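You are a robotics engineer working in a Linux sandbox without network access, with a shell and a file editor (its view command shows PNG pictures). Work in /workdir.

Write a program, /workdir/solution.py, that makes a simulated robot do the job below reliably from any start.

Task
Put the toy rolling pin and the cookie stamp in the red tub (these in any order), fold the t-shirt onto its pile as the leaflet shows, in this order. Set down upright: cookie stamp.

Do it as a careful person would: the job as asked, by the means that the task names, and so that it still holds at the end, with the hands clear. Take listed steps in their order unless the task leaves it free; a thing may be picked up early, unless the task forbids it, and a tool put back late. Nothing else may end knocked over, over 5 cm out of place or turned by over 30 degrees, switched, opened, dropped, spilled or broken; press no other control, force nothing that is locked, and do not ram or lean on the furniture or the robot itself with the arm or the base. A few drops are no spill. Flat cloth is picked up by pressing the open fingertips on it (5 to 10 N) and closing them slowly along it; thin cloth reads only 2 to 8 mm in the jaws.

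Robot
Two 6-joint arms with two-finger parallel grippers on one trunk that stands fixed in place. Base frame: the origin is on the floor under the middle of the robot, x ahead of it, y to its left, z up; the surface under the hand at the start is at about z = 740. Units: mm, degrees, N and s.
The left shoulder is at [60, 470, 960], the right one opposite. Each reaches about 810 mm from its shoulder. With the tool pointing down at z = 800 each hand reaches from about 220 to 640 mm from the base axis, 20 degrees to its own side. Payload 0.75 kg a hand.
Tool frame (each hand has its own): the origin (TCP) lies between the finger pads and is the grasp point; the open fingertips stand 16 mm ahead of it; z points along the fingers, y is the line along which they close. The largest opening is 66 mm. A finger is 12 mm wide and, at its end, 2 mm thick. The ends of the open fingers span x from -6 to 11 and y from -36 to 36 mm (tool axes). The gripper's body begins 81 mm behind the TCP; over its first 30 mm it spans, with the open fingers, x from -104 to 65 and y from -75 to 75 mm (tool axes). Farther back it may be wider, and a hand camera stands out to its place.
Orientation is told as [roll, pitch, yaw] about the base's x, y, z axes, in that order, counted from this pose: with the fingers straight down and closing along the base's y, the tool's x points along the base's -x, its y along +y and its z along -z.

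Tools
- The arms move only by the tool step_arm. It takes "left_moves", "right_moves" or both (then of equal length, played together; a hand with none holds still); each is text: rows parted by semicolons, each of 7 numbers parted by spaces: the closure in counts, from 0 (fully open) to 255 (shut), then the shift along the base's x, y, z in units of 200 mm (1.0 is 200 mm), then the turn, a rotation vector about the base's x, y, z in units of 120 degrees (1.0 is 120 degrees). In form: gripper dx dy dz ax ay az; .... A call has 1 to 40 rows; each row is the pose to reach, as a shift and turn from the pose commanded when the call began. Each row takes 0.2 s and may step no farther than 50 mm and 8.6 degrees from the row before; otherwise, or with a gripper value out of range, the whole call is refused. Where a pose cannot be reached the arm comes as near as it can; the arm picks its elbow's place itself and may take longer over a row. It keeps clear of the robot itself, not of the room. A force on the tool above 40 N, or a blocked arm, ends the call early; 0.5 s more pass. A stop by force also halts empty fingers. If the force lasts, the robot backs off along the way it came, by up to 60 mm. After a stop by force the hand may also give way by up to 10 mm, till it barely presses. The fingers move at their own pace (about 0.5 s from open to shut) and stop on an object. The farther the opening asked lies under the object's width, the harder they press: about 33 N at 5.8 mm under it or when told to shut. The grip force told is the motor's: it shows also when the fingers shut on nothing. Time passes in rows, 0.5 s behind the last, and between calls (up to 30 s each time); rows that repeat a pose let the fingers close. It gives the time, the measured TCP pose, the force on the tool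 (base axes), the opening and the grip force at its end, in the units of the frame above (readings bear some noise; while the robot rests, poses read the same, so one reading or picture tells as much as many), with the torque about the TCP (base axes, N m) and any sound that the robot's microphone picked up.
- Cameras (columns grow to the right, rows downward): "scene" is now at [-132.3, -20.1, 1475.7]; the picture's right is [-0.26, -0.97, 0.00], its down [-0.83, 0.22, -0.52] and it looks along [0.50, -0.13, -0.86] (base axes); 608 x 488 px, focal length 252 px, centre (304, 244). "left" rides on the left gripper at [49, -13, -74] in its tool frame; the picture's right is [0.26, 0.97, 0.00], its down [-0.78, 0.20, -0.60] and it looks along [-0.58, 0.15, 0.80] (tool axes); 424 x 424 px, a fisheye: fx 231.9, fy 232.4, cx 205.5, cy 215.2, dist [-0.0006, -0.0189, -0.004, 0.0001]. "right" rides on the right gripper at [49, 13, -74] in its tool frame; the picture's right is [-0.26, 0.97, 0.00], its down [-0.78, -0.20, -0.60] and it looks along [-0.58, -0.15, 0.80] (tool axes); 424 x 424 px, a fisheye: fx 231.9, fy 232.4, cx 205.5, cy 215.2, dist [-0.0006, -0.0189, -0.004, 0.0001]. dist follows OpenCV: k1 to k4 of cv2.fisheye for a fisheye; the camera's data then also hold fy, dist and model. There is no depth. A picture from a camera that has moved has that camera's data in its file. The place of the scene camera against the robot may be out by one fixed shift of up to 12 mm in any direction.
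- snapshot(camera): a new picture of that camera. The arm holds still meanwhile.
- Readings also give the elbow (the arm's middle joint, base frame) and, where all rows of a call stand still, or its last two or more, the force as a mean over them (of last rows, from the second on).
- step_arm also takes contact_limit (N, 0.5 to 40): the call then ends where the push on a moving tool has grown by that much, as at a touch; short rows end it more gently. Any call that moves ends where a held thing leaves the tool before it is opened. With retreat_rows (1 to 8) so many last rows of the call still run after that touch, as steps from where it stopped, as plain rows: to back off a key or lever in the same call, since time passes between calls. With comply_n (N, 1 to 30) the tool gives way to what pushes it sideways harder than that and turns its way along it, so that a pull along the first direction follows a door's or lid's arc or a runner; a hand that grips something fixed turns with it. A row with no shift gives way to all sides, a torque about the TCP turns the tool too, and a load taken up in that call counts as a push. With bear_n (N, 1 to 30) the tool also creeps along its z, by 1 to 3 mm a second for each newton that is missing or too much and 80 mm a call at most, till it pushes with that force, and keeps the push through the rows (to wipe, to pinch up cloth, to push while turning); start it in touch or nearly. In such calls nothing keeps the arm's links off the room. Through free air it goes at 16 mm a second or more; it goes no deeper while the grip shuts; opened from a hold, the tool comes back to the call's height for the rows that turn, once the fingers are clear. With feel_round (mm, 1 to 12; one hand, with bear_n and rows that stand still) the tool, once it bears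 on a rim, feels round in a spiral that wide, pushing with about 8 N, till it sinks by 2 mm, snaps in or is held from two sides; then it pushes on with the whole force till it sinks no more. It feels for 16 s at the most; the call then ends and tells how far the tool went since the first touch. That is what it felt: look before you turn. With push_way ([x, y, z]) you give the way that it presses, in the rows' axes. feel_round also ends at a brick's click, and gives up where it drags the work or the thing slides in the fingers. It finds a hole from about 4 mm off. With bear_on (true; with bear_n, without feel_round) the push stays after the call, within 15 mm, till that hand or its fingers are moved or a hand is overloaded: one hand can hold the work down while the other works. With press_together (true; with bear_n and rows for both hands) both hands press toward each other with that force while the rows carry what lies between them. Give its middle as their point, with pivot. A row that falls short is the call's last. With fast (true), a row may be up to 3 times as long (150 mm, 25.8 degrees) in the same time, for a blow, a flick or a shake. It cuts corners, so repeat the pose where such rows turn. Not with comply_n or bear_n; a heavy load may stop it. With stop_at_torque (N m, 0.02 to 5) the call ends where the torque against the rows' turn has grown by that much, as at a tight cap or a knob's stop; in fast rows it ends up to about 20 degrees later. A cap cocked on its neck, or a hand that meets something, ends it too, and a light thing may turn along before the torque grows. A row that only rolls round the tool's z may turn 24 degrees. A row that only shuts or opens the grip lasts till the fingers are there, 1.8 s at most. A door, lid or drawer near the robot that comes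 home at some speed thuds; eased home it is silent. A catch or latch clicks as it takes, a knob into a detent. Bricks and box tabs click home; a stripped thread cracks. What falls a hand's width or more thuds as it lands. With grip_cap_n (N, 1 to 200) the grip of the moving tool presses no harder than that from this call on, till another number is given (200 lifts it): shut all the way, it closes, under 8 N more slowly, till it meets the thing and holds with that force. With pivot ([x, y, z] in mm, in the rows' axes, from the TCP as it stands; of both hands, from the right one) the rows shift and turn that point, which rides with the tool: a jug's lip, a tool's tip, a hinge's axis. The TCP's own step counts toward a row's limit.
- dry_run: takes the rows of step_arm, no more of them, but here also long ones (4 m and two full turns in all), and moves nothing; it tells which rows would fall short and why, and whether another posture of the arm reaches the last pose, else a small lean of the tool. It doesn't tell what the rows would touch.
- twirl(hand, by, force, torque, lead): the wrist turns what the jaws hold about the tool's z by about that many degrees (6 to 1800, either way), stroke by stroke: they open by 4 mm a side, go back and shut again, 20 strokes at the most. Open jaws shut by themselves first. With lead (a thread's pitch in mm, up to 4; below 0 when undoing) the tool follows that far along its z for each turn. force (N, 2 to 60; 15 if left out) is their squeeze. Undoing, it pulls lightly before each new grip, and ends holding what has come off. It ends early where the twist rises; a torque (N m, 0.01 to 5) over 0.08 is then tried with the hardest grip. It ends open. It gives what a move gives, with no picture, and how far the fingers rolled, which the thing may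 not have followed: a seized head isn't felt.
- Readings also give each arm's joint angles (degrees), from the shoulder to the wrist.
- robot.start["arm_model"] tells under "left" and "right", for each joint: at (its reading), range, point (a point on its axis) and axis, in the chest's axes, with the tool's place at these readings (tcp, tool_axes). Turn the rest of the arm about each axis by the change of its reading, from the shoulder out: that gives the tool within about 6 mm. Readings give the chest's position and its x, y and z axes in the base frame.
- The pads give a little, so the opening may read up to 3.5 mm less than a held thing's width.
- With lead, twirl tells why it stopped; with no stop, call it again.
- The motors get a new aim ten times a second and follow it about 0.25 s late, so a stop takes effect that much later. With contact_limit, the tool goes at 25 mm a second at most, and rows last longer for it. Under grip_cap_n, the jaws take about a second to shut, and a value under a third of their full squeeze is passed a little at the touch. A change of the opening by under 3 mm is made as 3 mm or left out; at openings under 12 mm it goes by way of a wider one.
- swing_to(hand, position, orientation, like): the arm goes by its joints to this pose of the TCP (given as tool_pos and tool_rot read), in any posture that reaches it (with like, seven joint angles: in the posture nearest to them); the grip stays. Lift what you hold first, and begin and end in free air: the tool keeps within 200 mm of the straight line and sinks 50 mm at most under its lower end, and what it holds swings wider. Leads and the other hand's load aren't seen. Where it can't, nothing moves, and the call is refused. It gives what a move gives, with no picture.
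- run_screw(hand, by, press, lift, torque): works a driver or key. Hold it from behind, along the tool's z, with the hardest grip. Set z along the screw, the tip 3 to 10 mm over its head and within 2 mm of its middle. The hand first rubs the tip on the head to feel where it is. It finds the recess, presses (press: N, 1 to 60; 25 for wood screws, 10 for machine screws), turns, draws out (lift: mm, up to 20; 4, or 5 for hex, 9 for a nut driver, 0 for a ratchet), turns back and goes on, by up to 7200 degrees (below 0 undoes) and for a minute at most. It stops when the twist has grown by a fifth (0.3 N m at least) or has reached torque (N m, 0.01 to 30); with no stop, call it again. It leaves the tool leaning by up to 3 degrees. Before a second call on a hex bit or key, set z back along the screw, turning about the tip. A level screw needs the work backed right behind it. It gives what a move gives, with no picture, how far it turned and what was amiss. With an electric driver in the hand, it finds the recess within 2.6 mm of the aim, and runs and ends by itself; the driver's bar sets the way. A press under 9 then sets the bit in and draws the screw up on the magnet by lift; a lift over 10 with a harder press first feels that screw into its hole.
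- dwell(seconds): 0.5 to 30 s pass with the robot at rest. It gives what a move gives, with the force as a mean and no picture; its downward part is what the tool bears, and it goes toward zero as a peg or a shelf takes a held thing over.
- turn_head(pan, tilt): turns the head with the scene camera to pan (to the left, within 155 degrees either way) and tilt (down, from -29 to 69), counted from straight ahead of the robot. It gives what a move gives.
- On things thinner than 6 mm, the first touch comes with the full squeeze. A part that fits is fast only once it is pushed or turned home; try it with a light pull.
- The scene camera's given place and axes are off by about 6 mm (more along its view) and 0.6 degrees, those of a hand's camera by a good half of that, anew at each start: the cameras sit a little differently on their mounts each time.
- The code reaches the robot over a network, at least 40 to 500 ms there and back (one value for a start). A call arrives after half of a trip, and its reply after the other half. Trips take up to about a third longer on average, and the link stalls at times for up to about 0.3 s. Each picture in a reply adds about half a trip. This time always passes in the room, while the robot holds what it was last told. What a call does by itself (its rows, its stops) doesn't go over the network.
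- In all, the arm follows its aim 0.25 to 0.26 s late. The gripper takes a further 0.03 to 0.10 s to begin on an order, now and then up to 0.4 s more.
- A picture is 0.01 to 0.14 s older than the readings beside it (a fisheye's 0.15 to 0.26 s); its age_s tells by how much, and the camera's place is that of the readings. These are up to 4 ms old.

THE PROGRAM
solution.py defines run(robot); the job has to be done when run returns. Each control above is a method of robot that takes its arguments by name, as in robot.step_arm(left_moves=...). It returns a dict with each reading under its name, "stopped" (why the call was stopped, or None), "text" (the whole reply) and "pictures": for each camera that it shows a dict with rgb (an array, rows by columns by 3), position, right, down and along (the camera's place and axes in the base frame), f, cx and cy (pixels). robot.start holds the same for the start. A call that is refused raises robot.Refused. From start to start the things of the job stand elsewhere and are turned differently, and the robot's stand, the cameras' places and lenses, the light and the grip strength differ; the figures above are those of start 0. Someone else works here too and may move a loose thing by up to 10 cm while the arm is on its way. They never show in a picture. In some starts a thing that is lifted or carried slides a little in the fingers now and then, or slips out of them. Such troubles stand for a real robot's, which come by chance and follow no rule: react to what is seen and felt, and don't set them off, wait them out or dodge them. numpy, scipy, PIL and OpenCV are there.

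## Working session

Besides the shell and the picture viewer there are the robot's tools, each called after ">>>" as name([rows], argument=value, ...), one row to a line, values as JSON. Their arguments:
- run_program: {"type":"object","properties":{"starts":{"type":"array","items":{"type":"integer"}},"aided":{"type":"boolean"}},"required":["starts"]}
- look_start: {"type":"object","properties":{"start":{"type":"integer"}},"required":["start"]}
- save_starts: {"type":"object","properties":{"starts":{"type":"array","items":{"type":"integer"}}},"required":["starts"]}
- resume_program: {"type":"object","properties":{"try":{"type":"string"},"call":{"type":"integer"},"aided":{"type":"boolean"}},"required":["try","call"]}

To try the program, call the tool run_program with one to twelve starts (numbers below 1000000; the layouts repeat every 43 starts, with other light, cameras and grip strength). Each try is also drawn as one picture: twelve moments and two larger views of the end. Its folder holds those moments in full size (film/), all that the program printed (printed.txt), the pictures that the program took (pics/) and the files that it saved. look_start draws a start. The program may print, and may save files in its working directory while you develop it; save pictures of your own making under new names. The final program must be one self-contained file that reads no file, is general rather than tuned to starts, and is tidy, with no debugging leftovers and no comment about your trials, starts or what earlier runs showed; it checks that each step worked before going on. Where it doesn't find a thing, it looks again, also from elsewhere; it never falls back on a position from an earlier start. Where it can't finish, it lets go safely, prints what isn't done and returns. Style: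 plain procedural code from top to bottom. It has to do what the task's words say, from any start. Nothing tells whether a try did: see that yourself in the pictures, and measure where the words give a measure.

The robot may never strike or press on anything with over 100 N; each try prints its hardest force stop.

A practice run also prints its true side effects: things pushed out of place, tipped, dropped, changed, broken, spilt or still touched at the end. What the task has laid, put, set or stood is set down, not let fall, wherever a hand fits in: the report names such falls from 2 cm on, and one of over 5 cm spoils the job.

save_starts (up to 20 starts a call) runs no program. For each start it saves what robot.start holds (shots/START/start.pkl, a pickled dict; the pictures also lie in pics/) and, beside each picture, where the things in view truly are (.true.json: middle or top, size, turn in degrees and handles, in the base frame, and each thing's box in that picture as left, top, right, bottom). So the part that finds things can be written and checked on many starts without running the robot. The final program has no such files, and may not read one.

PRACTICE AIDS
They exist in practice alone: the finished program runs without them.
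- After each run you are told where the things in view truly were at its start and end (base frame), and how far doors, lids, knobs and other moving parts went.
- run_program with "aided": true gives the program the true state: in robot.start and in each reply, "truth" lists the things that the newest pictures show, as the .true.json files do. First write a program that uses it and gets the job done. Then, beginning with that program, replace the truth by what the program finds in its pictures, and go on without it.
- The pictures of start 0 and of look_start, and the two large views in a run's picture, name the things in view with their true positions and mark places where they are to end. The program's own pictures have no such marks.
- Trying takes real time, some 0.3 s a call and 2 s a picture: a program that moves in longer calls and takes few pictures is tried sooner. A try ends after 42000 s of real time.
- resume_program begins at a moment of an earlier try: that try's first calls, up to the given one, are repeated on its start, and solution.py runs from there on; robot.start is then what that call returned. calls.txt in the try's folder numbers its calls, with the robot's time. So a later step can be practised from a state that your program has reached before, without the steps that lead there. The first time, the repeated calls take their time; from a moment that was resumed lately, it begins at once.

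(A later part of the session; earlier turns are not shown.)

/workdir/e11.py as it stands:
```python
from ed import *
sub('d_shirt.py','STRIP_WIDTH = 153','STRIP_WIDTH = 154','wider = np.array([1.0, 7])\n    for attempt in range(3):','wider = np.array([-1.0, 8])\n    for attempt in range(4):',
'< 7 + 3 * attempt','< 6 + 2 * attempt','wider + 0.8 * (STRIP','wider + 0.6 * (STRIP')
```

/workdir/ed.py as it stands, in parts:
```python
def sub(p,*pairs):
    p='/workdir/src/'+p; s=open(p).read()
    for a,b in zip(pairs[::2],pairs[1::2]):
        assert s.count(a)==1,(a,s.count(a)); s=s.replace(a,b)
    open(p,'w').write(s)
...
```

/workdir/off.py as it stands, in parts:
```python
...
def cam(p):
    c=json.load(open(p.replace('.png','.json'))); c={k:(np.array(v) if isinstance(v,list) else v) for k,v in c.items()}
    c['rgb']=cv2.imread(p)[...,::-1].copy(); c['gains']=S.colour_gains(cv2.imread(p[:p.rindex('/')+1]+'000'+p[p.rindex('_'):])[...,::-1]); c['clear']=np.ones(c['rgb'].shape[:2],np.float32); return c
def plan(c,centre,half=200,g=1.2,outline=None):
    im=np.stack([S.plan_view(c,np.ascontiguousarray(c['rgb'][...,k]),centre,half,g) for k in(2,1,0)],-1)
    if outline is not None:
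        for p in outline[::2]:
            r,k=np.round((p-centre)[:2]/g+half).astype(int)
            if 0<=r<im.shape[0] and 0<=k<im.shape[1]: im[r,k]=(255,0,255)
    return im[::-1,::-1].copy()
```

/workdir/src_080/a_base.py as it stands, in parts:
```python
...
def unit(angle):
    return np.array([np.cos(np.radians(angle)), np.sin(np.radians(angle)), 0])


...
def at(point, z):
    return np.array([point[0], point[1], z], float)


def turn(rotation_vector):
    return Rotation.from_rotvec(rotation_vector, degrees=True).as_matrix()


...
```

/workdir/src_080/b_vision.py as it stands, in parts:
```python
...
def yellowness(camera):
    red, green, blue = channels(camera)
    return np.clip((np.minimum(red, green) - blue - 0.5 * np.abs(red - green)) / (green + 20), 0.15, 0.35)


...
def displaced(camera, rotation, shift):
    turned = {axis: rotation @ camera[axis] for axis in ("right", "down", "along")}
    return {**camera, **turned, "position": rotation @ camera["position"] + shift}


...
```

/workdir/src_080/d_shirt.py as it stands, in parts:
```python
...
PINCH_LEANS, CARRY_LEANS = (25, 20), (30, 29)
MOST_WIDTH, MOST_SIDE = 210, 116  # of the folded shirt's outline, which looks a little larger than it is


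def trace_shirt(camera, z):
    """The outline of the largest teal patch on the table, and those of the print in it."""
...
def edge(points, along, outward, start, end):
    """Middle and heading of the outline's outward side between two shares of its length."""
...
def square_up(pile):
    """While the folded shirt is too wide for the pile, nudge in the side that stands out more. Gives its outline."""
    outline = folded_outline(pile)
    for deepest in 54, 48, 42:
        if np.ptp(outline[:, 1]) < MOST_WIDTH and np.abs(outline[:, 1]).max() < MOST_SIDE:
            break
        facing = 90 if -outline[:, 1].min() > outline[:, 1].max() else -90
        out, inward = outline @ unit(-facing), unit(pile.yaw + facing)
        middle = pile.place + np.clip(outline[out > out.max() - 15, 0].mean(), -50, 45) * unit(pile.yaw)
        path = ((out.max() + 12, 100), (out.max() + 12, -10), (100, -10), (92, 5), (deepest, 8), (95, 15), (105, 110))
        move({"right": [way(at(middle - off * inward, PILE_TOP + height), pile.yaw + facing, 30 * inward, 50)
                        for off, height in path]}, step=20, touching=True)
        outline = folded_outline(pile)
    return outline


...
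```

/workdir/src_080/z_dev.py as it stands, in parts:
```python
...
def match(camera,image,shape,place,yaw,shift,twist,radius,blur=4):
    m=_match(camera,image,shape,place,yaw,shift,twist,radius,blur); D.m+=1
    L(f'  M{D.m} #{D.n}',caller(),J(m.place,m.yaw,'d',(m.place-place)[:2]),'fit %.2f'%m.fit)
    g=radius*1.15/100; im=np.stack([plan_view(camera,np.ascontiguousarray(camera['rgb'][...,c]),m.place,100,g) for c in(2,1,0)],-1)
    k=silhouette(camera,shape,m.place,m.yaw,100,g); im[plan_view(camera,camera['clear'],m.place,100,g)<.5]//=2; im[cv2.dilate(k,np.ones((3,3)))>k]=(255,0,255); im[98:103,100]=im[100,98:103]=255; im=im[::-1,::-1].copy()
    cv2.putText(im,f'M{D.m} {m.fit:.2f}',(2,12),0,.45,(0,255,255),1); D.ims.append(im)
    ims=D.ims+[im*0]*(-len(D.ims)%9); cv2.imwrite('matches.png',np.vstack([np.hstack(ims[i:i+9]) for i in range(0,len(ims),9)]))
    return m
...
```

```bash
cd /workdir && cat src/z_dev.py job134.q gr.py off.py
```

```text
# ================================================================ development harness
import os, time, traceback
def L(*a):
    with open('log.txt','a') as f: print(*a,file=f)
def I(x):
    if isinstance(x,dict): return {k[0]:I(v) for k,v in x.items()}
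    if isinstance(x,str): return x
    return np.round(np.asarray(x,float)).astype(int).tolist()
def J(*a): return ' '.join(str(I(x)) for x in a).replace(', ',',').replace("'",'')
def note(*a): L('  N',J(*a))
D=SimpleNamespace(n=0,T={},t0=time.time(),m=0,ims=[])
def caller():
    return '<'.join([f.name for f in traceback.extract_stack()[::-1] if f.name not in ('caller','step_arm','play','move','go','<module>','run','<lambda>','match','snapshot','look','wrapper','real_run') and 'solution' in f.filename or f.filename=='<string>' and f.name!='<module>'][:2])
class Logged:
    def __init__(s,r): s.r=r; s.start=r.start; s.Refused=r.Refused
    def keep(s,r):
        D.n+=1
        for t in r.get('truth',[]): D.T[t['name']]=t
        return r
    def snapshot(s,**k): return s.keep(s.r.snapshot(**k))
    def turn_head(s,**k): L('head',k); return s.keep(s.r.turn_head(**k))
    def step_arm(s,**k):
        r=s.keep(s.r.step_arm(**k)); old=state.reply; state.reply=r
        for h in HANDS:
            if h+'_moves' in k: L(f"#{D.n} {r['time_s']:.0f} [{time.time()-D.t0:.0f}] {caller()} {h[0]}",J(state.pose[h][:6],'e',read_pose(h)[:3]-here(h),'F',r[h+'_wrist_force']),'w',gap(h),J('q',r[h+'_joint angles']),'!! '+r['stopped'] if r['stopped'] else '')
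        for l in r['text'].split('\n'):
            if l and not any(l.startswith(k) for k in ('time_s','left_','right_','chest','head','right joints','left joints','stopped','stops so')): L('  !>',l)
        return r
_match=match
def match(camera,image,shape,place,yaw,shift,twist,radius,blur=4):
    m=_match(camera,image,shape,place,yaw,shift,twist,radius,blur); D.m+=1
    L(f'  M{D.m} #{D.n}',caller(),J(m.place,m.yaw,'d',(m.place-place)[:2]),'fit %.2f'%m.fit)
    g=radius*1.15/100; im=np.stack([plan_view(camera,np.ascontiguousarray(camera['rgb'][...,c]),m.place,100,g) for c in(2,1,0)],-1)
    k=silhouette(camera,shape,m.place,m.yaw,100,g); im[plan_view(camera,camera['clear'],m.place,100,g)<.5]//=2; im[cv2.dilate(k,np.ones((3,3)))>k]=(255,0,255); im[98:103,100]=im[100,98:103]=255; im=im[::-1,::-1].copy()
    cv2.putText(im,f'M{D.m} {m.fit:.2f}',(2,12),0,.45,(0,255,255),1); D.ims.append(im)
    ims=D.ims+[im*0]*(-len(D.ims)%9); cv2.imwrite('matches.png',np.vstack([np.hstack(ims[i:i+9]) for i in range(0,len(ims),9)]))
    return m
def joints(h,s):
    p,R=tool_frame(s); w=p-200*R[:,2]-SHOULDER[h]; az=heading(w); (_,e1,_),r=arm_angles(h,p,R); e1=np.radians(e1)
    f=w-306*(np.cos(e1)*unit(az)+np.sin(e1)*UP); f/=np.linalg.norm(f)
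    n=unit(az+90); m=np.cross(f,R[:,2]); q6=np.degrees(np.arctan2(np.linalg.norm(m),f@R[:,2])); m/=np.linalg.norm(m)
    q5=np.degrees(np.arctan2(np.cross(n,m)@f,n@m)); q7=np.degrees(np.arctan2(np.cross(m,R[:,1])@R[:,2],m@R[:,1]))
    return az,78.8-np.degrees(e1),q5,q6,q7,r
_play=play
def play(poses,*a):
    for h,ps in poses.items():
        q=np.array([joints(h,s) for s in ps]); bad=(np.abs(q[:,4])>168)|(q[:,3]<10)|(q[:,3]>122)|(q[:,5]<130)|(np.abs(q[:,2])>100)
        if bad.any(): L('  ! wrist',caller(),h,J(q[bad.argmax()],ps[bad.argmax()]))
        sl=[slack(h,s) for s in ps]
        if min(sl)<-4: L('  ! short',caller(),h,J(min(sl),ps[np.argmin(sl)]))
    n=len(ps); ds=[apart(*[poses[h][i] if h in poses else state.pose[h] for h in HANDS]) for i in range(n)]; i=np.argmin([d.min() for d in ds])
    if ds[i].min()<160: L('  ! near',caller(),i,n,J(ds[i].min(),np.unravel_index(ds[i].argmin(),(3,3))))
    return _play(poses,*a)
def shirt_truth(tag):
    t=D.T.get('teal t-shirt',{}); L('  T',tag,D.n,J(*[x for k in('top_z','corners','own_corners','neck') if k in t for x in(k[:3],t[k])]))
def view(tag,z=742,yaw=15):
    park('left','right'); o=trace_shirt(look('scene'),z+3).points; p=at((o.min(0)+o.max(0))/2,z)
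    go('right',at(p+25*unit(yaw),z+270),yaw,-6*unit(yaw),66,step=48); c=look('right'); shirt_truth(tag)
    im=np.stack([plan_view(c,np.ascontiguousarray(c['rgb'][...,k]),p+6*UP,240,1.) for k in(2,1,0)],-1)[::-1,::-1][(20 if tag=='1' else 95):(461 if tag=='1' else 386),95:386].copy()
    im[20::50,::5]=255; im[::5,45::50]=255; cv2.imwrite(f'view_{tag}.png',im); park('right')
def side_view(tag):
    c=look('scene'); u,v=[int(x) for x in pixels(c,here('right')-90*UP)]; im=np.pad(c['rgb'][...,::-1],((60,60),(60,60),(0,0)))[v:v+120,u:u+120]
    cv2.imwrite(f'view_{tag}.png',cv2.resize(im,None,fx=2.5,fy=2.5,interpolation=cv2.INTER_CUBIC))
def pile_truth(tag):
    L('  P',tag,D.n,*[J(t['centre'],t['yaw']+90) for n,t in sorted(D.T.items()) if n.startswith('folded')])
def grade(pile):
    o=trace_shirt(look('scene'),PILE_TOP+14).points; q=(o-pile.place)@turn(pile.yaw*UP); st=[q[abs(q[:,0]-u)<12,1] for u in(-70,-25,25,65)]
    L('  G',J('u',[q[:,0].min(),q[:,0].max()],'l',[s.max() if len(s) else 0 for s in st],'r',[s.min() if len(s) else 0 for s in st]))
    y,t=D.T.get('folded yellow t-shirt'),D.T.get('teal t-shirt')
    if y: f=lambda p:((np.array(p)-y['centre'])@turn((y['yaw']+90)*UP))[...,:2]; L('  G',J('cor',f(t['corners']),'hem',f(t['own_corners'][:2]),'neck',f(t['neck']),'top',t['top_z']))
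def after(name,f,before=None):
    g=globals()[name]
    def wrapper(*a,**k):
        if before: before(*a)
        r=g(*a,**k); f(r,*a); return r
    globals()[name]=wrapper
after('calibrate',lambda r:L('  E',ERR()))
after('fold_sides_in',lambda r,t:view('1',yaw=90))
after('fetch_pile',lambda r,*a:(pile_truth('work'),L('  B',D.n,ERR())),lambda *a:pile_truth('home'))
after('fold_onto_pile',lambda r,s,p:(view('4',795),grade(p)))
after('return_pile',lambda r,*a:pile_truth('back'))
after('held_widths',lambda r:r is None or note('held',0,*r))
after('measure_strip',lambda r:note('folded',r.yaw,r.width,span(r.far-r.near)))
after('push_pile',lambda r,p,g,f,*a:note('push',f,p.place,p.yaw,'to',r.place,r.yaw,'goal',g.place,g.yaw))
def again(e):
    seterr(e); wake(); PL=find_pile((380,-260),80); fold_onto_pile(measure_strip(),PL)
real_run=run
def ALL(): real_run(state.robot)
def wake():
    for h in HANDS:
        if state.pose[h][6]<12: state.pose[h][6]=0
    move({h:[way(here(h)+UP*25),way(here(h))] for h in HANDS})
def run(robot):
    begin(Logged(robot)); L(os.getcwd())
    for n in 'scene','left','right':
        if n not in state.gains: state.gains[n]=colour_gains(robot.snapshot(camera=n)['pictures'][n]['rgb'])
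    for f in sorted(os.listdir('/workdir/q')):
        try: os.rename('/workdir/q/'+f,'/workdir/q_'+f); code=open('/workdir/q_'+f).read(); os.remove('/workdir/q_'+f); break
        except OSError: pass
    else: code=open('/workdir/default_job.txt').read()
    L('JOB',code)
    try: exec(code,globals())
    except Trouble as e: L('TROUBLE',e); print('TROUBLE',e)
    except Exception: L('TROUBLE',traceback.format_exc()); print(traceback.format_exc()[-400:])
def links(h,s):
    p,R=tool_frame(s); (az,e1,_),r=arm_angles(h,p,R); e1=np.radians(e1)
    return [SHOULDER[h],SHOULDER[h]+306*(np.cos(e1)*unit(az)+np.sin(e1)*UP),p-200*R[:,2],p-90*R[:,2]]
def apart(l,r):
    t=np.linspace(0,1,16)[:,None]; A,B=links('left',l),links('right',r)
    return np.array([[np.linalg.norm((A[i]+t*(A[i+1]-A[i]))[:,None]-(B[j]+t*(B[j+1]-B[j])),axis=2).min() for j in range(3)] for i in range(3)])
def cams(tag,names=('right','left','scene')):
    ims=[]
    for n in names:
        c=look(n); im=c['rgb'][...,::-1]
        if n=='scene':
            u,v=[int(x) for x in pixels(c,here('right')-90*UP)]; im=cv2.resize(np.pad(im,((70,70),(70,70),(0,0)))[v:v+140,u:u+140],(300,300),interpolation=cv2.INTER_CUBIC)
        else: im=cv2.resize(im[::-1,::-1],(300,300),interpolation=cv2.INTER_AREA)
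        ims.append(im)
    cv2.imwrite(f'cam_{tag}.png',np.vstack(ims))
def plan(tag,c=None,z=748):
    c=c or look('scene'); im=np.stack([plan_view(c,np.ascontiguousarray(c['rgb'][...,k]),at((500,-70),z),150,1.8) for k in(2,1,0)],-1)[::-1,::-1][:,50:251].copy(); cv2.imwrite(f'view_{tag}.png',im)
def profile(pile,tag='5',side=90):
    n=unit(pile.yaw+side); go('right',at(pile.place-170*n,900),pile.yaw+side,10*n,66,step=48); go('right',at(pile.place-150*n,800),None,46*n); c=look('right')
    u,z=np.meshgrid(np.arange(-125,126,1.)*np.sign(side),np.arange(850,729,-1.)); pts=at(pile.place-30*n,0)+u[...,None]*unit(pile.yaw)+z[...,None]*UP
    a,b=pixels(c,pts); cv2.imwrite(f'view_{tag}.png',cv2.remap(c['rgb'][...,::-1].copy(),a.astype(np.float32),b.astype(np.float32),cv2.INTER_CUBIC)); go('right',at(pile.place-170*n,900),None,10*n); park('right')
_carry=carry
def carry(ways,step):
    _carry(ways,step)
    if 'fold_sides_in' in caller() and here('left')[2]>1040 and state.robot.start.get('truth') is not None:
        look('scene'); t=D.T.get('teal t-shirt',{}); l=here('left'); R=turn(heading(here('right')-l)*UP); L('  N hang',J((np.array(t['own_corners'])-at(l,740))@R))
def ERR(): return str(np.round(np.r_[state.errors['left'],state.errors['right'],state.head_error[:2]],2).tolist()).replace(' ','')
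def seterr(e):
    e=np.array(e,float); state.errors=dict(zip(HANDS,e[:12].reshape(2,6))); state.head_error=at(e[12:],0)
    for h in HANDS: resync(h)
def packet(pile): return (shirt_outlines(PACKET_TOP)[0] - pile.place) * (1, 1, 0) @ turn(pile.yaw * UP)
def tuck_test(e,place=None,yaw=None):
    seterr(e); wake(); view('3',795); y=D.T.get('folded yellow t-shirt'); p=SimpleNamespace(place=np.array(place or y['centre']),yaw=yaw or y['yaw']+90)
    D.T.setdefault('folded yellow t-shirt',dict(centre=p.place,yaw=p.yaw-90))
    grade(p); square_up(SimpleNamespace(place=np.array(place),yaw=yaw) if place else p); view('4',795); grade(p); pile_truth('after')
after('tub_past_hand',lambda r,*a:L('  N stamp at spot',r[1]))
tuck_test([-0.08,0.04,0.12,-2.41,0.3,2.19,-0.42,-0.48,0.16,2.07,2.4,-0.8,-7.53,-7.83],[374.0, -232.0, 768.0],18.7)
from off import *
ims=[]
for d in sorted(glob.glob('runs/'+sys.argv[1]),key=lambda d:int(d.split('start')[-1])):
    ps=sorted(glob.glob(d+'/pics/*_scene.png')); col=[]; txt=''
    cs=[(p,S.trace_shirt(cam(p),S.PACKET_TOP)) for p in ps[-10:]]
    cs=[(p,t) for p,t in cs if t and t.fit<1.9 and np.ptp(t.points[:,0])<270] or [(ps[-1],S.trace_shirt(cam(ps[-1]),S.PACKET_TOP))]
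    for p,t in cs[0],cs[-1]:
        c=cam(p); (x,y),(w,h),a=cv2.minAreaRect(t.points[:,:2].astype(np.float32))
        if abs(S.wrap(a,180))>45: w,h=h,w
        im=plan(c,S.at((x,y),S.PACKET_TOP),55,2.6); col.append(im); txt+=f' {w:.0f}x{h:.0f}'
    cv2.putText(col[0],d.split('start')[-1],(2,11),0,.4,(255,255,255),1); ims.append(np.vstack(col)); print(d.split('start')[-1],txt,end=';')
cv2.imwrite('v/a.png',np.hstack(ims))
import sys,json,glob,numpy as np,cv2
import solution as S
def cam(p):
    c=json.load(open(p.replace('.png','.json'))); c={k:(np.array(v) if isinstance(v,list) else v) for k,v in c.items()}
    c['rgb']=cv2.imread(p)[...,::-1].copy(); c['gains']=S.colour_gains(cv2.imread(p[:p.rindex('/')+1]+'000'+p[p.rindex('_'):])[...,::-1]); c['clear']=np.ones(c['rgb'].shape[:2],np.float32); return c
def plan(c,centre,half=200,g=1.2,outline=None):
    im=np.stack([S.plan_view(c,np.ascontiguousarray(c['rgb'][...,k]),centre,half,g) for k in(2,1,0)],-1)
    if outline is not None:
        for p in outline[::2]:
            r,k=np.round((p-centre)[:2]/g+half).astype(int)
            if 0<=r<im.shape[0] and 0<=k<im.shape[1]: im[r,k]=(255,0,255)
    return im[::-1,::-1].copy()
```

```bash
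cd /workdir && cat ed.py; grep '^  E' runs/084_start194/log.txt; cat runs/084_start194/log.txt | tail -20; sed -n 108,128p runs/081_start194/calls.txt | cut -c1-150; ls runs/081_start194/pics | tail -22
```

```text
def sub(p,*pairs):
    p='/workdir/src/'+p; s=open(p).read()
    for a,b in zip(pairs[::2],pairs[1::2]):
        assert s.count(a)==1,(a,s.count(a)); s=s.replace(a,b)
    open(p,'w').write(s)
def between(p,a,b,new):
    p='/workdir/src/'+p; s=open(p).read(); i=s.index(a); j=s.index(b,i) if b else len(s)
    open(p,'w').write(s[:i]+new+s[j:])
  E [-0.3,-0.02,-0.09,2.47,0.0,-2.61,0.09,0.04,-0.62,0.43,0.41,-0.72,-9.67,2.0]
/workdir/runs/084_start194
JOB calibrate()

#1 3 [2] park<search l [300,440,980,0,0,0] e [-1,-1,-2] F [6,0,1] w 66.1 q [8,-21,0,124,0,77,8] 
#1 3 [2] park<search r [300,-620,980,0,0,0] e [-2,3,-2] F [-5,2,-2] w 66.1 q [-32,-13,0,117,0,76,-31] 
  M1 #2 flat_shirt<search [506,-236,743] 5 d [6,-86] fit 0.96
#3 7 [5] calibrate l [491,-67,880,-90,7,-34] e [0,2,-5] F [-1,2,2] w 66.1 q [46,57,0,36,20,59,-50] 
#5 10 [8] calibrate l [320,-179,860,0,24,-25] e [1,-1,2] F [1,-2,3] w 66.1 q [72,60,0,33,-17,57,78] 
#7 14 [11] park<calibrate l [300,440,980,0,0,0] e [1,-2,3] F [1,1,-4] w 66.1 q [8,-21,0,123,0,78,8] 
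#8 16 [13] calibrate r [544,-213,890,15,17,5] e [1,-3,-1] F [1,0,2] w 66.1 q [29,30,0,79,-5,55,17] 
#10 20 [16] calibrate r [510,-276,880,-90,0,20] e [0,-1,1] F [1,0,2] w 66.1 q [15,27,0,86,22,64,96] 
#12 24 [19] park<calibrate r [300,-620,980,0,0,0] e [2,4,-2] F [1,0,-3] w 66.1 q [-31,-13,0,116,0,76,-31] 
  E [-0.3,-0.02,-0.09,2.47,0.0,-2.61,0.09,0.04,-0.62,0.43,0.41,-0.72,-9.67,2.0]
108 208.5 s snapshot
109 210.5 s step_arm
110 212.7 s step_arm
111 215.4 s step_arm
112 216.5 s step_arm
113 218.7 s step_arm
114 223.4 s step_arm
115 225.8 s step_arm
116 229.4 s step_arm
117 229.4 s snapshot
118 236.9 s step_arm
119 240.5 s step_arm
120 240.5 s snapshot
121 248.4 s step_arm
122 252.0 s step_arm
123 252.1 s snapshot
124 260.8 s step_arm
125 262.5 s step_arm
126 265.6 s step_arm
127 265.6 s snapshot
128 269.2 s step_arm
128_left.json
128_left.png
129_right.json
129_right.png
140_scene.json
140_scene.png
143_scene.json
143_scene.png
146_scene.json
146_scene.png
151_scene.json
151_scene.png
157_scene.json
157_scene.png
163_scene.json
163_scene.png
169_scene.json
169_scene.png
175_scene.json
175_scene.png
181_scene.json
181_scene.png
```

```bash
cd /workdir && cat src/b_vision.py src/c_calib.py
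```

```text
# ---------------------------------------------------------------- seeing
# A shape is a list of point sets about a thing's own origin: convex solids, or a flat outline and its holes.

def lathe(*rings):
    """Convex solid about the z axis through these (radius, z) rings."""
    return np.array([radius * unit(angle) + z * UP for radius, z in rings for angle in range(0, 360, 20)])


def rounded_box(length, width, radius, z):
    corners = [np.sign(unit(angle)) * (length / 2 - radius, width / 2 - radius, 0) + radius * unit(angle)
               for angle in np.arange(7.5, 360, 15)]
    return np.array(corners) + z * UP


def mirrored(*half):
    """Flat outline that is symmetric about its x axis."""
    return [np.array([(x, y, 0) for x, y in half] + [(x, -y, 0) for x, y in half[::-1]], float)]


ONTO_SIDE = turn([0, 90, 0]).T
TUB = [np.vstack([rounded_box(210, 115, 20, 0), rounded_box(196, 101, 16, TABLE - TUB_RIM)])]
PIN = [lathe((16, -47), (16, 47)) @ ONTO_SIDE, lathe((8, -80), (8, 80)) @ ONTO_SIDE]
STAMP = [lathe((25, -31), (25, -22), (17, -4)), lathe((8, -4), (8, 10)), lathe((8, 8), (13.5, 14), (13.5, 24), (8, 31))]
SHIRT = mirrored((0, 150), (235, 151), (219, 186), (299, 236), (311, 226), (340, 176),
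                 (359, 138), (389, 63), (400, 49), (391, 32), (387, 0))
PILE = mirrored((-98, 20), (-93, 72), (-78, 87), (64, 88), (78, 74), (84, 58), (94, 50))
PILE_SIZE = np.array([199, 180])
# Cross-sections of a finger in the tool's frame, a little too large: z, least x, most x, thickness.
FINGER = ((20, -9, 13, 5), (0, -13, 17, 12), (-20, -17, 21, 22), (-40, -22, 28, 38), (-55, -28, 34, 52), (-70, -34, 38, 58))
GRIPPER_BODY = np.array([(x, y, z) for x in (-50, 66) for y in (-75, 75) for z in (-66, -220)])
ROBOT_TINT = np.array([0.025, 0, 0])


def colour_gains(rgb):
    """The factors that rid a camera of its colour cast, judged by the robot's own dark grey in its picture."""
    colours = cv2.blur(rgb.astype(np.float32), (5, 5)).reshape(-1, 3)
    colours = colours[colours.min(1) > 15]
    dark = colours[colours.max(1) <= np.percentile(colours.max(1), 30)]
    tints, cast = np.log(dark / dark[:, 1:2]), np.zeros(3)
    for share in 80, 60, 40:
        off = np.abs(tints - cast).max(1)
        cast = np.median(tints[off <= np.percentile(off, share)], 0)
    return np.exp(ROBOT_TINT - cast)


def channels(camera):
    return cv2.split(cv2.GaussianBlur((camera["rgb"] * camera["gains"]).astype(np.float32), (0, 0), 0.6))


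def redness(camera):
    red, green, blue = channels(camera)
    return np.clip(red - 2 * green + blue, 25, 80)


def paleness(camera):
    """High on the toys' light wood."""
    red, green, blue = channels(camera)
    return np.clip(green - blue - 0.35 * np.abs(red - green) + 0.1 * green, 0, 80)


def yellowness(camera):
    red, green, blue = channels(camera)
    return np.clip((np.minimum(red, green) - blue - 0.5 * np.abs(red - green)) / (green + 20), 0.15, 0.35)


def tealness(camera):
    """1 on the shirt, -1 on the table and about 0 on the grey robot."""
    red, green, _ = channels(camera)
    return np.clip(10 * (green - red) / (green + red + 20), -1, 1)


def pixels(camera, points):
    offset = points - camera["position"]
    x, y, depth = offset @ camera["right"], offset @ camera["down"], offset @ camera["along"]
    off_axis = np.hypot(x, y) + 1e-9
    angle = np.arctan2(off_axis, depth)
    if camera.get("model") == "fisheye":
        bent = angle * (1 + sum(k * angle ** (2 * i + 2) for i, k in enumerate(camera["dist"])))
    else:
        bent = np.tan(np.minimum(angle, 1.3))
    scale = np.where(angle < 1.3, bent, 10) / off_axis
    return camera["cx"] + camera["f"] * scale * x, camera["cy"] + camera.get("fy", camera["f"]) * scale * y


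def displaced(camera, rotation, shift):
    turned = {axis: rotation @ camera[axis] for axis in ("right", "down", "along")}
    return {**camera, **turned, "position": rotation @ camera["position"] + shift}


def hide(camera, solid):
    """Leave what lies behind this convex solid out of the camera's clear view."""
    corners = np.stack(pixels(camera, solid), 1).astype(np.int32)
    cv2.fillConvexPoly(camera["clear"], cv2.convexHull(corners), 0)


def hide_fingers(camera, hand):
    tcp, axes = tool_frame(read_pose(hand))
    for side in -1, 1:
        sections = [[(x, side * (gap(hand) / 2 + y), z) for x in (back, front) for y in (-3, thick)]
                    for z, back, front, thick in FINGER]
        for section, following in zip(sections, sections[1:]):
            hide(camera, tcp + np.array(section + following) @ axes.T)


def look(name):
    """A new picture, from its true place; the "clear" mask leaves out the hand's own fingers and the lens's dark rim."""
    camera = {**state.robot.snapshot(camera=name)["pictures"][name], "gains": state.gains[name]}
    clear = np.pad(np.ones_like(camera["rgb"][3:-3, 3:-3, 0], np.float32), 3)
    if name == "scene":
        return displaced({**camera, "clear": clear}, np.eye(3), state.head_error)
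    clear *= cv2.erode((cv2.blur(camera["rgb"].max(2), (5, 5)) >= 14).astype(np.uint8), np.ones((15, 15)))
    camera = displaced({**camera, "clear": clear}, *bend(name, *read_frame(name), state.errors[name]))
    hide_fingers(camera, name)
    return camera


def plan_view(camera, image, centre, half, grain):
    """The image laid onto the level plane through centre; rows run along x, columns along y."""
    offsets = np.arange(-half, half + 1) * grain
    x, y = np.meshgrid(offsets, offsets, indexing="ij")
    column, row = pixels(camera, centre + np.stack([x, y, 0 * x], -1))
    return cv2.remap(image, column.astype(np.float32), row.astype(np.float32), cv2.INTER_LINEAR)


def silhouette(camera, shape, place, yaw, half, grain):
    """The shape as this camera sees it, in the plan view through its place."""
    eye, mask = np.asarray(camera["position"]), np.zeros((2 * half + 1, 2 * half + 1), np.uint8)
    for part in shape:
        points = place + part @ turn(yaw * UP).T
        points = eye + (points - eye) * (place[2] - eye[2]) / (points[:, 2:] - eye[2])
        corners = np.round(8 * ((points - place)[:, 1::-1] / grain + half)).astype(np.int32)
        solid = np.ptp(part[:, 2]) > 1
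        cv2.fillPoly(mask, [cv2.convexHull(corners) if solid else corners], int(solid or part is shape[0]), shift=3)
    return mask.astype(np.float32)


def match(camera, image, shape, place, yaw, shift, twist, radius, blur=4):
    """Find the shape's outline among the image's edges, within shift and twist of a guess.

    Only what is in clear view within radius of the shape's origin counts. Gives the place, the
    yaw and how well the image agrees there, from -1 to 1.
    """
    coarse = np.clip(radius / 40, 2, 6)
    for grain, yaw_step in ((coarse, 2 * np.degrees(coarse / radius)), (coarse / 2.5, 0.4 * np.degrees(coarse / radius))):
        half, room = int(radius / grain), int(np.ceil(shift / grain))
        view = plan_view(camera, image, place, half + room, grain)
        clear = cv2.erode(plan_view(camera, camera["clear"], place, half + room, grain), np.ones((3, 3))) > 0.99
        edges = np.dstack(np.gradient(view)) * clear[..., None]
        disc = np.hypot(*np.mgrid[-half:half + 1, -half:half + 1]) <= half
        closeness = 1 - 0.08 * (np.hypot(*np.mgrid[-room:room + 1, -room:room + 1]) * grain / max(shift, 30)) ** 2
        turns, best = int(twist / yaw_step + 0.5), -np.inf
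        for angle in yaw + yaw_step * np.arange(-turns, turns + 1):
            soft = cv2.GaussianBlur(silhouette(camera, shape, place, angle, half, grain), (0, 0), max(blur / grain, 1))
            score = cv2.matchTemplate(edges, np.dstack(np.gradient(soft)) * disc[..., None], cv2.TM_CCORR) * closeness
            if score.max() > best:
                best, found = score.max(), (np.unravel_index(score.argmax(), score.shape), angle, soft)
        (row, column), yaw, soft = found
        place = place + grain * np.array([row - room, column - room, 0])
        shift, twist = 3 * grain, min(twist, yaw_step)
    window = np.s_[row:row + 2 * half + 1, column:column + 2 * half + 1]
    band = (np.abs(soft - 0.5) < 0.49) & disc
    seen, wanted = view[window][band & clear[window]], soft[band & clear[window]]
    fit = np.corrcoef(seen, wanted)[0, 1] if seen.size > 0.2 * band.sum() and seen.std() > 1e-4 else 0
    return SimpleNamespace(place=place, yaw=yaw, fit=fit)


# ---------------------------------------------------------------- calibration
# The joints read a few degrees off, which would leave one fingertip in the air over thin cloth.

# Where each hand looks from: along and across the shirt, height, yaw, and the size and heading of its lean.
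LOOKOUTS = {"left": ((200, 170, 140, -90, 25, -90), (20, 74, 120, 0, 14, 0)),
            "right": ((240, 20, 150, 15, 18, 15), (200, -40, 140, -90, 20, 90))}
# The unknowns' usual sizes: six joints of each arm, the shirt's shift in x and y, and each picture's own shift.
LIKELY_ERRORS = np.r_[np.tile((0.6, 0.6, 0.7, 2.5, 2.5, 2.5), 2), 8, 8, np.full(12, 4.5)]


def edge_offsets(camera, spots, normals, within):
    """How many pixels along its normal each spot lies from the shirt's edge, and whether an edge is seen there."""
    steps = np.arange(-within, within + 1)
    columns, rows = np.float32(spots.T[..., None] + normals.T[..., None] * steps)
    teal, clear = (cv2.remap(image, columns, rows, cv2.INTER_LINEAR) for image in (tealness(camera), camera["clear"]))
    fall = np.maximum(teal[:, :-2] - teal[:, 2:], 0) * (np.minimum(clear[:, :-2], clear[:, 2:]) > 0.99)
    fall *= np.abs(np.arange(fall.shape[1]) - fall.argmax(1)[:, None]) <= 2
    return fall @ steps[1:-1] / (fall.sum(1) + 1e-9), fall.sum(1) > 1.5


def fit_errors(shots, outline):
    """The joint errors and the outline's shift that lay it on the shirt's edges in all shots; None if none do."""
    ring = np.vstack([np.linspace(corner, following, int(span(following - corner) / 6), endpoint=False)
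                      for corner, following in zip(outline, np.roll(outline, -1, 0))])

    def project(errors):
        joints = dict(zip(HANDS, errors[:12].reshape(2, 6)))
        cameras = [displaced(camera, *bend(hand, *frame, joints[hand])) for hand, frame, camera in shots]
        shifts = at(errors[12:14], 0) + errors[14:].reshape(-1, 3)
        return np.array([np.stack(pixels(camera, ring + shift), 1) for camera, shift in zip(cameras, shifts)])

    errors = np.zeros(len(LIKELY_ERRORS))
    for within in 40, 32, 24, 18, 12, 8, 6, 4:
        spots = project(errors)
        along = np.roll(spots, -1, 1) - np.roll(spots, 1, 1)
        size = np.linalg.norm(along, axis=2)
        normals = along[..., ::-1] * (1, -1) / size[..., None]
        edges = [edge_offsets(shot[2], *lines, within) for shot, *lines in zip(shots, spots, normals)]
        offsets, seen = map(np.array, zip(*edges))
        weights = 1 / np.hypot(1, size[seen] / 12) / np.hypot(1, 3 * offsets[seen] / within)

        def misfit(trial):
            return weights * (((project(trial) - spots) * normals).sum(2) - offsets)[seen]

        errors = least_squares(lambda trial: np.r_[misfit(trial), 3 * trial / LIKELY_ERRORS], errors, max_nfev=4).x
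    return errors if seen.sum(1).min() > 30 and np.median(np.abs(misfit(errors))) < 1 else None


def calibrate():
    """Learn the errors of the joints and of the head camera's place by looking at the spread shirt with both hands."""
    for higher in 0, 40:
        shirt, shots = find_flat_shirt(), []
        for hand, lookouts in LOOKOUTS.items():
            for along, across, height, yaw, lean, toward in lookouts:
                point = at(shirt.point(along, across), TABLE + height + higher)
                move({hand: [way(point + 25 * UP, yaw, lean * unit(toward)), way(point)]}, step=48)
                shots.append((hand, read_frame(hand), look(hand)))
            park(hand)
        errors = fit_errors(shots, shirt.outlines[0])
        if errors is not None:
            state.errors, state.head_error = dict(zip(HANDS, errors[:12].reshape(2, 6))), at(errors[12:14], 0)
            for hand in HANDS:
                state.pose[hand][:6] = read_pose(hand)[:6]
            return
```

```bash
cd /workdir && ls runs/081_start194/pics | grep scene.png | tr '\n' ' '; cat > t7.py <<'E'
from off import *
from types import SimpleNamespace
d='runs/081_start194/pics/'
he=S.at((-9.67,2.0),0)
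def c_(n): return S.displaced(cam(d+f'{n}_scene.png'),np.eye(3),he)
import sys
n=sys.argv[1]
c=c_(n); p=S.match(c,S.yellowness(c),S.PILE,S.at((380,-260),S.PILE_TOP-13),0,100,50,150); p.yaw-=2.5; print(p)
for n in 140,143,146:
    o=(S.trace_shirt(c_(n),S.PACKET_TOP).points-p.place)*(1,1,0)@S.turn(p.yaw*S.UP)
    print(n,o.min(0).round(),o.max(0).round(), np.ptp(o[:,1]).round())
E
python3 t7.py $(ls runs/081_start194/pics | grep scene.png | cut -c1-3 | awk '$1<126' | tail -1)
```

```text
000_scene.png 002_scene.png 017_scene.png 022_scene.png 029_scene.png 035_scene.png 040_scene.png 047_scene.png 053_scene.png 058_scene.png 066_scene.png 073_scene.png 082_scene.png 086_scene.png 089_scene.png 090_scene.png 097_scene.png 104_scene.png 111_scene.png 118_scene.png 125_scene.png 126_scene.png 140_scene.png 143_scene.png 146_scene.png 151_scene.png 157_scene.png 163_scene.png 169_scene.png 175_scene.png 181_scene.png namespace(place=array([ 365., -260.,  768.]), yaw=np.float64(17.553522829578817), fit=np.float64(0.8797103557830664))
140 [-107. -126.    0.] [95. 98.  0.] 224.0
143 [-112. -113.    0.] [ 97. 111.   0.] 224.0
146 [-113. -107.    0.] [ 99. 115.   0.] 222.0
```

```bash
cd /workdir && python3 - <<'E'
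from ed import *
sub('d_shirt.py',
'''MOST_WIDTH, MOST_SIDE = 210, 116  # of the folded shirt's outline, which looks a little larger than it is
''','''MOST_WIDTH, MOST_SIDE = 201, 112
FLANK = 9  # the head camera sees the folded shirt's left flank as part of its top
''',
'''        if np.ptp(outline[:, 1]) < MOST_WIDTH and np.abs(outline[:, 1]).max() < MOST_SIDE:
            break
        facing = 90 if -outline[:, 1].min() > outline[:, 1].max() else -90
''','''        left, right = outline[:, 1].max() - FLANK, -outline[:, 1].min()
        if left + right < MOST_WIDTH and max(left, right) < MOST_SIDE:
            break
        facing = 90 if right > left else -90
''')
E
./mk.sh; echo "tuck_test([-0.3,-0.02,-0.09,2.47,0.0,-2.61,0.09,0.04,-0.62,0.43,0.41,-0.72,-9.67,2.0],[365.0,-260.0,768.0],17.6)" > q/a; cat tk.sh
```

```text
cd /workdir; for d in runs/$1; do echo $d; grep -E '^  G|TROUBLE|!' $d/log.txt | tail -2 | cut -c1-130; done
python3 -c "
import cv2,numpy as np,glob
cv2.imwrite('v/a.png',np.hstack([cv2.imread(d+f'/view_{k}.png')[20:-20,20:-20] for d in sorted(glob.glob('runs/$1')) for k in (4,)]))"
```

>>> resume_program(try="081_start194", call=117, aided=true)

```text
start 194: the program ran to its end; ended at 277 s after 24 calls; force stops 0; side effects: kid pile was pushed out of place; picture: runs/085_start194/film.png
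truly, at the start (base frame, mm): toy rolling pin middle [304.0, 53.0, 756.0], turned -83.0 degrees; kid tub top [505.0, 110.0, 744.0], turned -90.0 degrees; cookie stamp middle [483.0, 0.0, 771.0], turned -78.0 degrees; teal t-shirt middle [505.0, -240.0, 742.0], its own corners (two of the hem, then the upper outer ends) [[287.0, -107.0, 742.0], [314.0, -407.0, 743.0], [626.0, -460.0, 743.0], [586.0, -1.0, 743.0]], the middle of its top edge [684.0, -224.0, 742.0], 100% lying open; red tub middle [505.0, 110.0, 762.0], turned -90.0 degrees
truly, at the end (base frame, mm): toy rolling pin middle [508.0, 89.0, 760.0], turned 5.0 degrees; kid tub top [507.0, 103.0, 744.0], turned -90.0 degrees; cookie stamp middle [440.0, 114.0, 775.0], turned -72.0 degrees; teal t-shirt middle [346.0, -251.0, 794.0], its own corners (two of the hem, then the upper outer ends) [[390.0, -200.0, 788.0], [449.0, -287.0, 782.0], [419.0, -242.0, 788.0], [410.0, -248.0, 797.0]], the middle of its top edge [431.0, -204.0, 783.0], 30% lying open; hexagon cake middle [345.0, 510.0, 758.0], turned -90.0 degrees; hexagon cake middle [345.0, 600.0, 758.0], turned -90.0 degrees; jam tart middle [365.0, -815.0, 750.0], turned -90.0 degrees; low wooden block middle [450.0, 620.0, 753.0], turned -90.0 degrees; chocolate brownie middle [455.0, -815.0, 751.0], turned -95.0 degrees; honey bun middle [365.0, -900.0, 752.0], turned -90.0 degrees; cake square middle [455.0, -900.0, 752.0], turned -86.0 degrees; t-shirt leaflet middle [681.0, -711.0, 873.0], turned -81.0 degrees; folded pink t-shirt middle [364.0, -258.0, 750.0], turned -73.0 degrees; folded yellow t-shirt middle [350.0, -245.0, 770.0], turned -66.0 degrees
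truly, parts that move: white pastry box inner wall turns from 90 (shut) to 0 (open) degrees: 0 at the start, 0 to 0 on the way, 0 at the end; white pastry box wall top turns from 90 (shut) to 0 (open) degrees: -0 at the start, -0 to -0 on the way, -0 at the end; white pastry box front wall turns from 90 (shut) to 0 (open) degrees: -0 at the start, -0 to -0 on the way, -0 at the end
```

```bash
cd /workdir && grep -E '^  [GPT]|TROUBLE|square_up' runs/085_start194/log.txt | cut -c1-200; python3 -c "
import cv2,numpy as np
cv2.imwrite('v/a.png',np.hstack([cv2.imread(f'runs/085_start194/view_{k}.png') for k in (3,4)]))"
```

```text
  T 3 5 top 813 cor [[246,-220,801],[304,-365,800],[463,-363,800],[412,-148,790]] own [[407,-224,787],[455,-327,779],[432,-271,790],[422,-274,799]] nec [448,-233,783]
  G u [-107,95] l [85,92,94,98] r [-89,-103,-118,-126]
  G cor [[-98,78],[-87,-78],[65,-125],[82,95]] hem [[54,24],[68,-88]] neck [90,3] top 813
#9 245 [657] square_up<tuck_test r [440,-346,891,108,-9,29] e [2,-2,1] F [0,0,-4] w 50.0 q [3,18,0,101,30,71,-117] 
#12 256 [688] square_up<tuck_test r [440,-346,891,108,-9,29] e [2,-3,2] F [-1,1,-4] w 50.0 q [3,18,0,101,30,71,-117] 
#15 268 [717] square_up<tuck_test r [440,-346,891,108,-9,29] e [4,-2,0] F [-1,1,-3] w 50.0 q [3,19,0,101,30,71,-117] 
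  T 4 20 top 819 cor [[228,-215,801],[303,-353,798],[457,-324,804],[385,-125,790]] own [[390,-200,788],[449,-287,782],[419,-242,788],[410,-248,797]] nec [431,-204,783]
  G u [-118,95] l [107,117,124,127] r [-74,-79,-86,-92]
  G cor [[-99,77],[-87,-80],[66,-116],[81,95]] hem [[55,25],[73,-79]] neck [91,5] top 819
  P after 22 [364,-258,750] 17 [350,-245,770] 24
```

View /workdir/v/a.png

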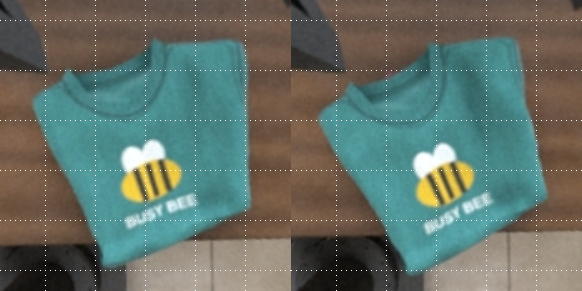

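```bash
cd /workdir && cat > sh.py <<'E'
from off import *
ims=[]
for d in sorted(sum([glob.glob('runs/'+a) for a in sys.argv[1:]],[]),key=lambda d:int(d.split('start')[-1])):
    ps=sorted(glob.glob(d+'/pics/*_scene.png'))
    cs=[(p,S.trace_shirt(cam(p),S.PACKET_TOP)) for p in ps[-11:]]
    ok=[i for i,(p,t) in enumerate(cs) if t and t.fit<1.9 and np.ptp(t.points[:,0])<270]
    if not ok or ok[0]==0: continue
    p,t=cs[ok[0]]; ps_,_=cs[ok[0]-1]; c=cam(ps_); st=S.trace_shirt(c,S.CLOTH+10)
    pile=S.match(c,S.yellowness(c),S.PILE,S.at((380,-260),S.PILE_TOP-13),0,100,50,150); pile.yaw-=2.5
    q=(t.points-pile.place)@S.turn(pile.yaw*S.UP); s=[q[abs(q[:,0]-u)<12,1] for u in(-70,-25,25,60)]
    o=st.points; (l,ly),(r,ry)=(S.edge(o,S.unit(0),S.unit(sd),.2,.8) for sd in(90,-90)); y=(ly+ry)/2; w=(o-(l+r)/2)@S.turn(y*S.UP); w[:,0]-=w[:,0].min()
    ws=[w[abs(w[:,0]-u)<8,1] for u in(40,120,200,280,340)]
    n=d.split('start')[-1]
    print(n.rjust(4),'strip l',[int(x.max()) for x in ws],'r',[int(x.min()) for x in ws],'yaw %d'%y,'| pack l',[int(x.max()) for x in s],'r',[int(x.min()) for x in s],'w',int(np.ptp(q[:,1])),'pile',pile.place[:2].round(),int(pile.yaw))
    a=plan(c,S.at((o.min(0)+o.max(0))/2,S.CLOTH+10),85,2.6)[:,35:136]; b=plan(cam(p),S.at(pile.place,S.PACKET_TOP),50,2.6)
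    cv2.putText(a,n,(2,11),0,.4,(255,255,255),1); ims.append(np.vstack([a,b]))
ims+=[ims[0]*0]*(-len(ims)%12)
cv2.imwrite('v/a.png',np.vstack([np.hstack(ims[i:i+12]) for i in range(0,len(ims),12)]))
E
python3 sh.py '067_*' '068_*' '081_*'
```

```text
  87 strip l [85, 80, 78, 78, 80] r [-73, -79, -82, -78, -74] yaw -15 | pack l [88, 84, 94, 99] r [-85, -93, -99, -101] w 201 pile [ 387. -239.] 17
  90 strip l [79, 80, 78, 76, 76] r [-79, -80, -80, -75, -73] yaw -7 | pack l [79, 83, 86, 89] r [-85, -82, -83, -83] w 175 pile [ 378. -277.] 16
  93 strip l [78, 78, 79, 78, 79] r [-75, -77, -79, -78, -77] yaw -13 | pack l [87, 85, 92, 99] r [-77, -79, -83, -84] w 183 pile [ 389. -238.] 18
  98 strip l [78, 77, 78, 78, 78] r [-74, -75, -78, -77, -76] yaw -14 | pack l [80, 79, 87, 93] r [-79, -86, -93, -97] w 192 pile [ 389. -243.] 18
 101 strip l [82, 79, 79, 78, 79] r [-78, -79, -81, -78, -76] yaw -13 | pack l [86, 83, 87, 90] r [-78, -82, -84, -86] w 178 pile [ 372. -252.] 18
 103 strip l [82, 83, 82, 81, 84] r [-79, -84, -81, -81, -80] yaw -7 | pack l [93, 88, 93, 98] r [-80, -87, -98, -97] w 197 pile [ 359. -269.] 18
 106 strip l [83, 85, 84, 81, 84] r [-80, -85, -85, -81, -76] yaw -4 | pack l [90, 91, 88, 92] r [-91, -98, -102, -107] w 200 pile [ 369. -269.] 17
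 109 strip l [85, 83, 80, 79, 81] r [-80, -82, -83, -79, -75] yaw -13 | pack l [87, 89, 95, 98] r [-93, -89, -88, -87] w 192 pile [ 388. -244.] 16
 111 strip l [81, 81, 77, 77, 79] r [-80, -80, -81, -77, -76] yaw -14 | pack l [77, 73, 78, 82] r [-88, -100, -113, -117] w 199 pile [ 376. -238.] 18
 114 strip l [86, 83, 83, 80, 83] r [-81, -84, -82, -80, -77] yaw -5 | pack l [88, 83, 101, 106] r [-79, -79, -79, -75] w 186 pile [ 352. -258.] 18
 129 strip l [86, 85, 84, 83, 89] r [-83, -85, -85, -82, -83] yaw -2 | pack l [94, 91, 102, 104] r [-82, -79, -78, -75] w 190 pile [ 378. -271.] 17
 131 strip l [84, 81, 80, 78, 80] r [-77, -80, -83, -79, -76] yaw -14 | pack l [92, 91, 97, 99] r [-85, -84, -84, -83] w 184 pile [ 376. -244.] 18
 132 strip l [80, 79, 77, 73, 74] r [-80, -79, -80, -75, -70] yaw -15 | pack l [81, 78, 85, 90] r [-82, -77, -80, -78] w 173 pile [ 374. -255.] 18
 134 strip l [80, 82, 84, 81, 81] r [-77, -80, -84, -81, -78] yaw -13 | pack l [84, 91, 106, 109] r [-90, -105, -116, -109] w 226 pile [ 382. -225.] 18
 137 strip l [82, 80, 77, 75, 78] r [-78, -79, -80, -76, -72] yaw -13 | pack l [85, 86, 91, 99] r [-85, -85, -87, -85] w 187 pile [ 382. -245.] 16
 138 strip l [83, 79, 77, 76, 77] r [-75, -79, -82, -76, -69] yaw -13 | pack l [75, 74, 75, 80] r [-83, -91, -98, -96] w 179 pile [ 365. -230.] 17
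 142 strip l [78, 79, 79, 78, 82] r [-75, -79, -79, -78, -79] yaw -5 | pack l [87, 87, 94, 100] r [-89, -87, -90, -87] w 190 pile [ 359. -271.] 17
 143 strip l [85, 81, 78, 77, 77] r [-83, -82, -81, -77, -75] yaw -13 | pack l [89, 96, 104, 115] r [-80, -82, -83, -82] w 199 pile [ 385. -247.] 18
 145 strip l [81, 81, 82, 81, 84] r [-77, -79, -82, -81, -80] yaw -14 | pack l [86, 84, 96, 100] r [-82, -87, -92, -94] w 195 pile [ 376. -247.] 17
 148 strip l [82, 77, 77, 76, 75] r [-74, -76, -79, -76, -70] yaw -11 | pack l [91, 87, 86, 85] r [-78, -82, -82, -82] w 174 pile [ 394. -240.] 17
 150 strip l [83, 82, 80, 78, 80] r [-79, -81, -82, -78, -78] yaw -9 | pack l [99, 99, 95, 96] r [-79, -80, -82, -83] w 184 pile [ 378. -276.] 17
 173 strip l [82, 79, 79, 79, 85] r [-76, -79, -81, -78, -76] yaw -15 | pack l [83, 85, 96, 98] r [-80, -81, -87, -87] w 186 pile [ 375. -244.] 16
 176 strip l [81, 82, 81, 79, 79] r [-82, -81, -82, -78, -79] yaw -8 | pack l [99, 94, 89, 91] r [-72, -81, -90, -93] w 193 pile [ 374. -271.] 17
 178 strip l [75, 75, 76, 76, 81] r [-73, -74, -77, -77, -75] yaw -13 | pack l [89, 87, 85, 92] r [-76, -88, -97, -99] w 192 pile [ 389. -246.] 22
 179 strip l [82, 80, 79, 79, 82] r [-77, -79, -81, -79, -76] yaw -14 | pack l [88, 89, 97, 100] r [-80, -75, -78, -75] w 182 pile [ 369. -252.] 17
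 182 strip l [82, 80, 80, 78, 80] r [-75, -80, -83, -78, -76] yaw -15 | pack l [83, 87, 94, 99] r [-77, -86, -100, -102] w 201 pile [ 368. -232.] 18
 184 strip l [83, 84, 84, 83, 85] r [-82, -83, -84, -83, -82] yaw -13 | pack l [92, 88, 96, 97] r [-82, -91, -98, -98] w 196 pile [ 386. -249.] 13
 190 strip l [78, 80, 81, 81, 85] r [-76, -78, -83, -80, -77] yaw -14 | pack l [89, 91, 99, 108] r [-84, -82, -83, -83] w 193 pile [ 374. -246.] 18
 194 strip l [81, 79, 79, 78, 79] r [-75, -79, -79, -78, -74] yaw -3 | pack l [85, 92, 94, 98] r [-89, -101, -117, -125] w 223 pile [ 374. -262.] 17
 196 strip l [83, 80, 77, 75, 73] r [-75, -78, -81, -76, -70] yaw -13 | pack l [91, 94, 98, 103] r [-79, -78, -80, -73] w 184 pile [ 389. -238.] 17
 198 strip l [84, 82, 83, 81, 87] r [-79, -82, -84, -82, -79] yaw -15 | pack l [87, 83, 93, 95] r [-82, -90, -92, -89] w 188 pile [ 387. -256.] 17
 199 strip l [79, 81, 80, 79, 82] r [-78, -79, -82, -79, -77] yaw -15 | pack l [93, 95, 98, 100] r [-87, -89, -99, -101] w 203 pile [ 378. -248.] 22
 201 strip l [79, 79, 78, 76, 78] r [-78, -79, -80, -76, -76] yaw -15 | pack l [85, 84, 90, 96] r [-81, -84, -89, -89] w 186 pile [ 388. -245.] 17
```

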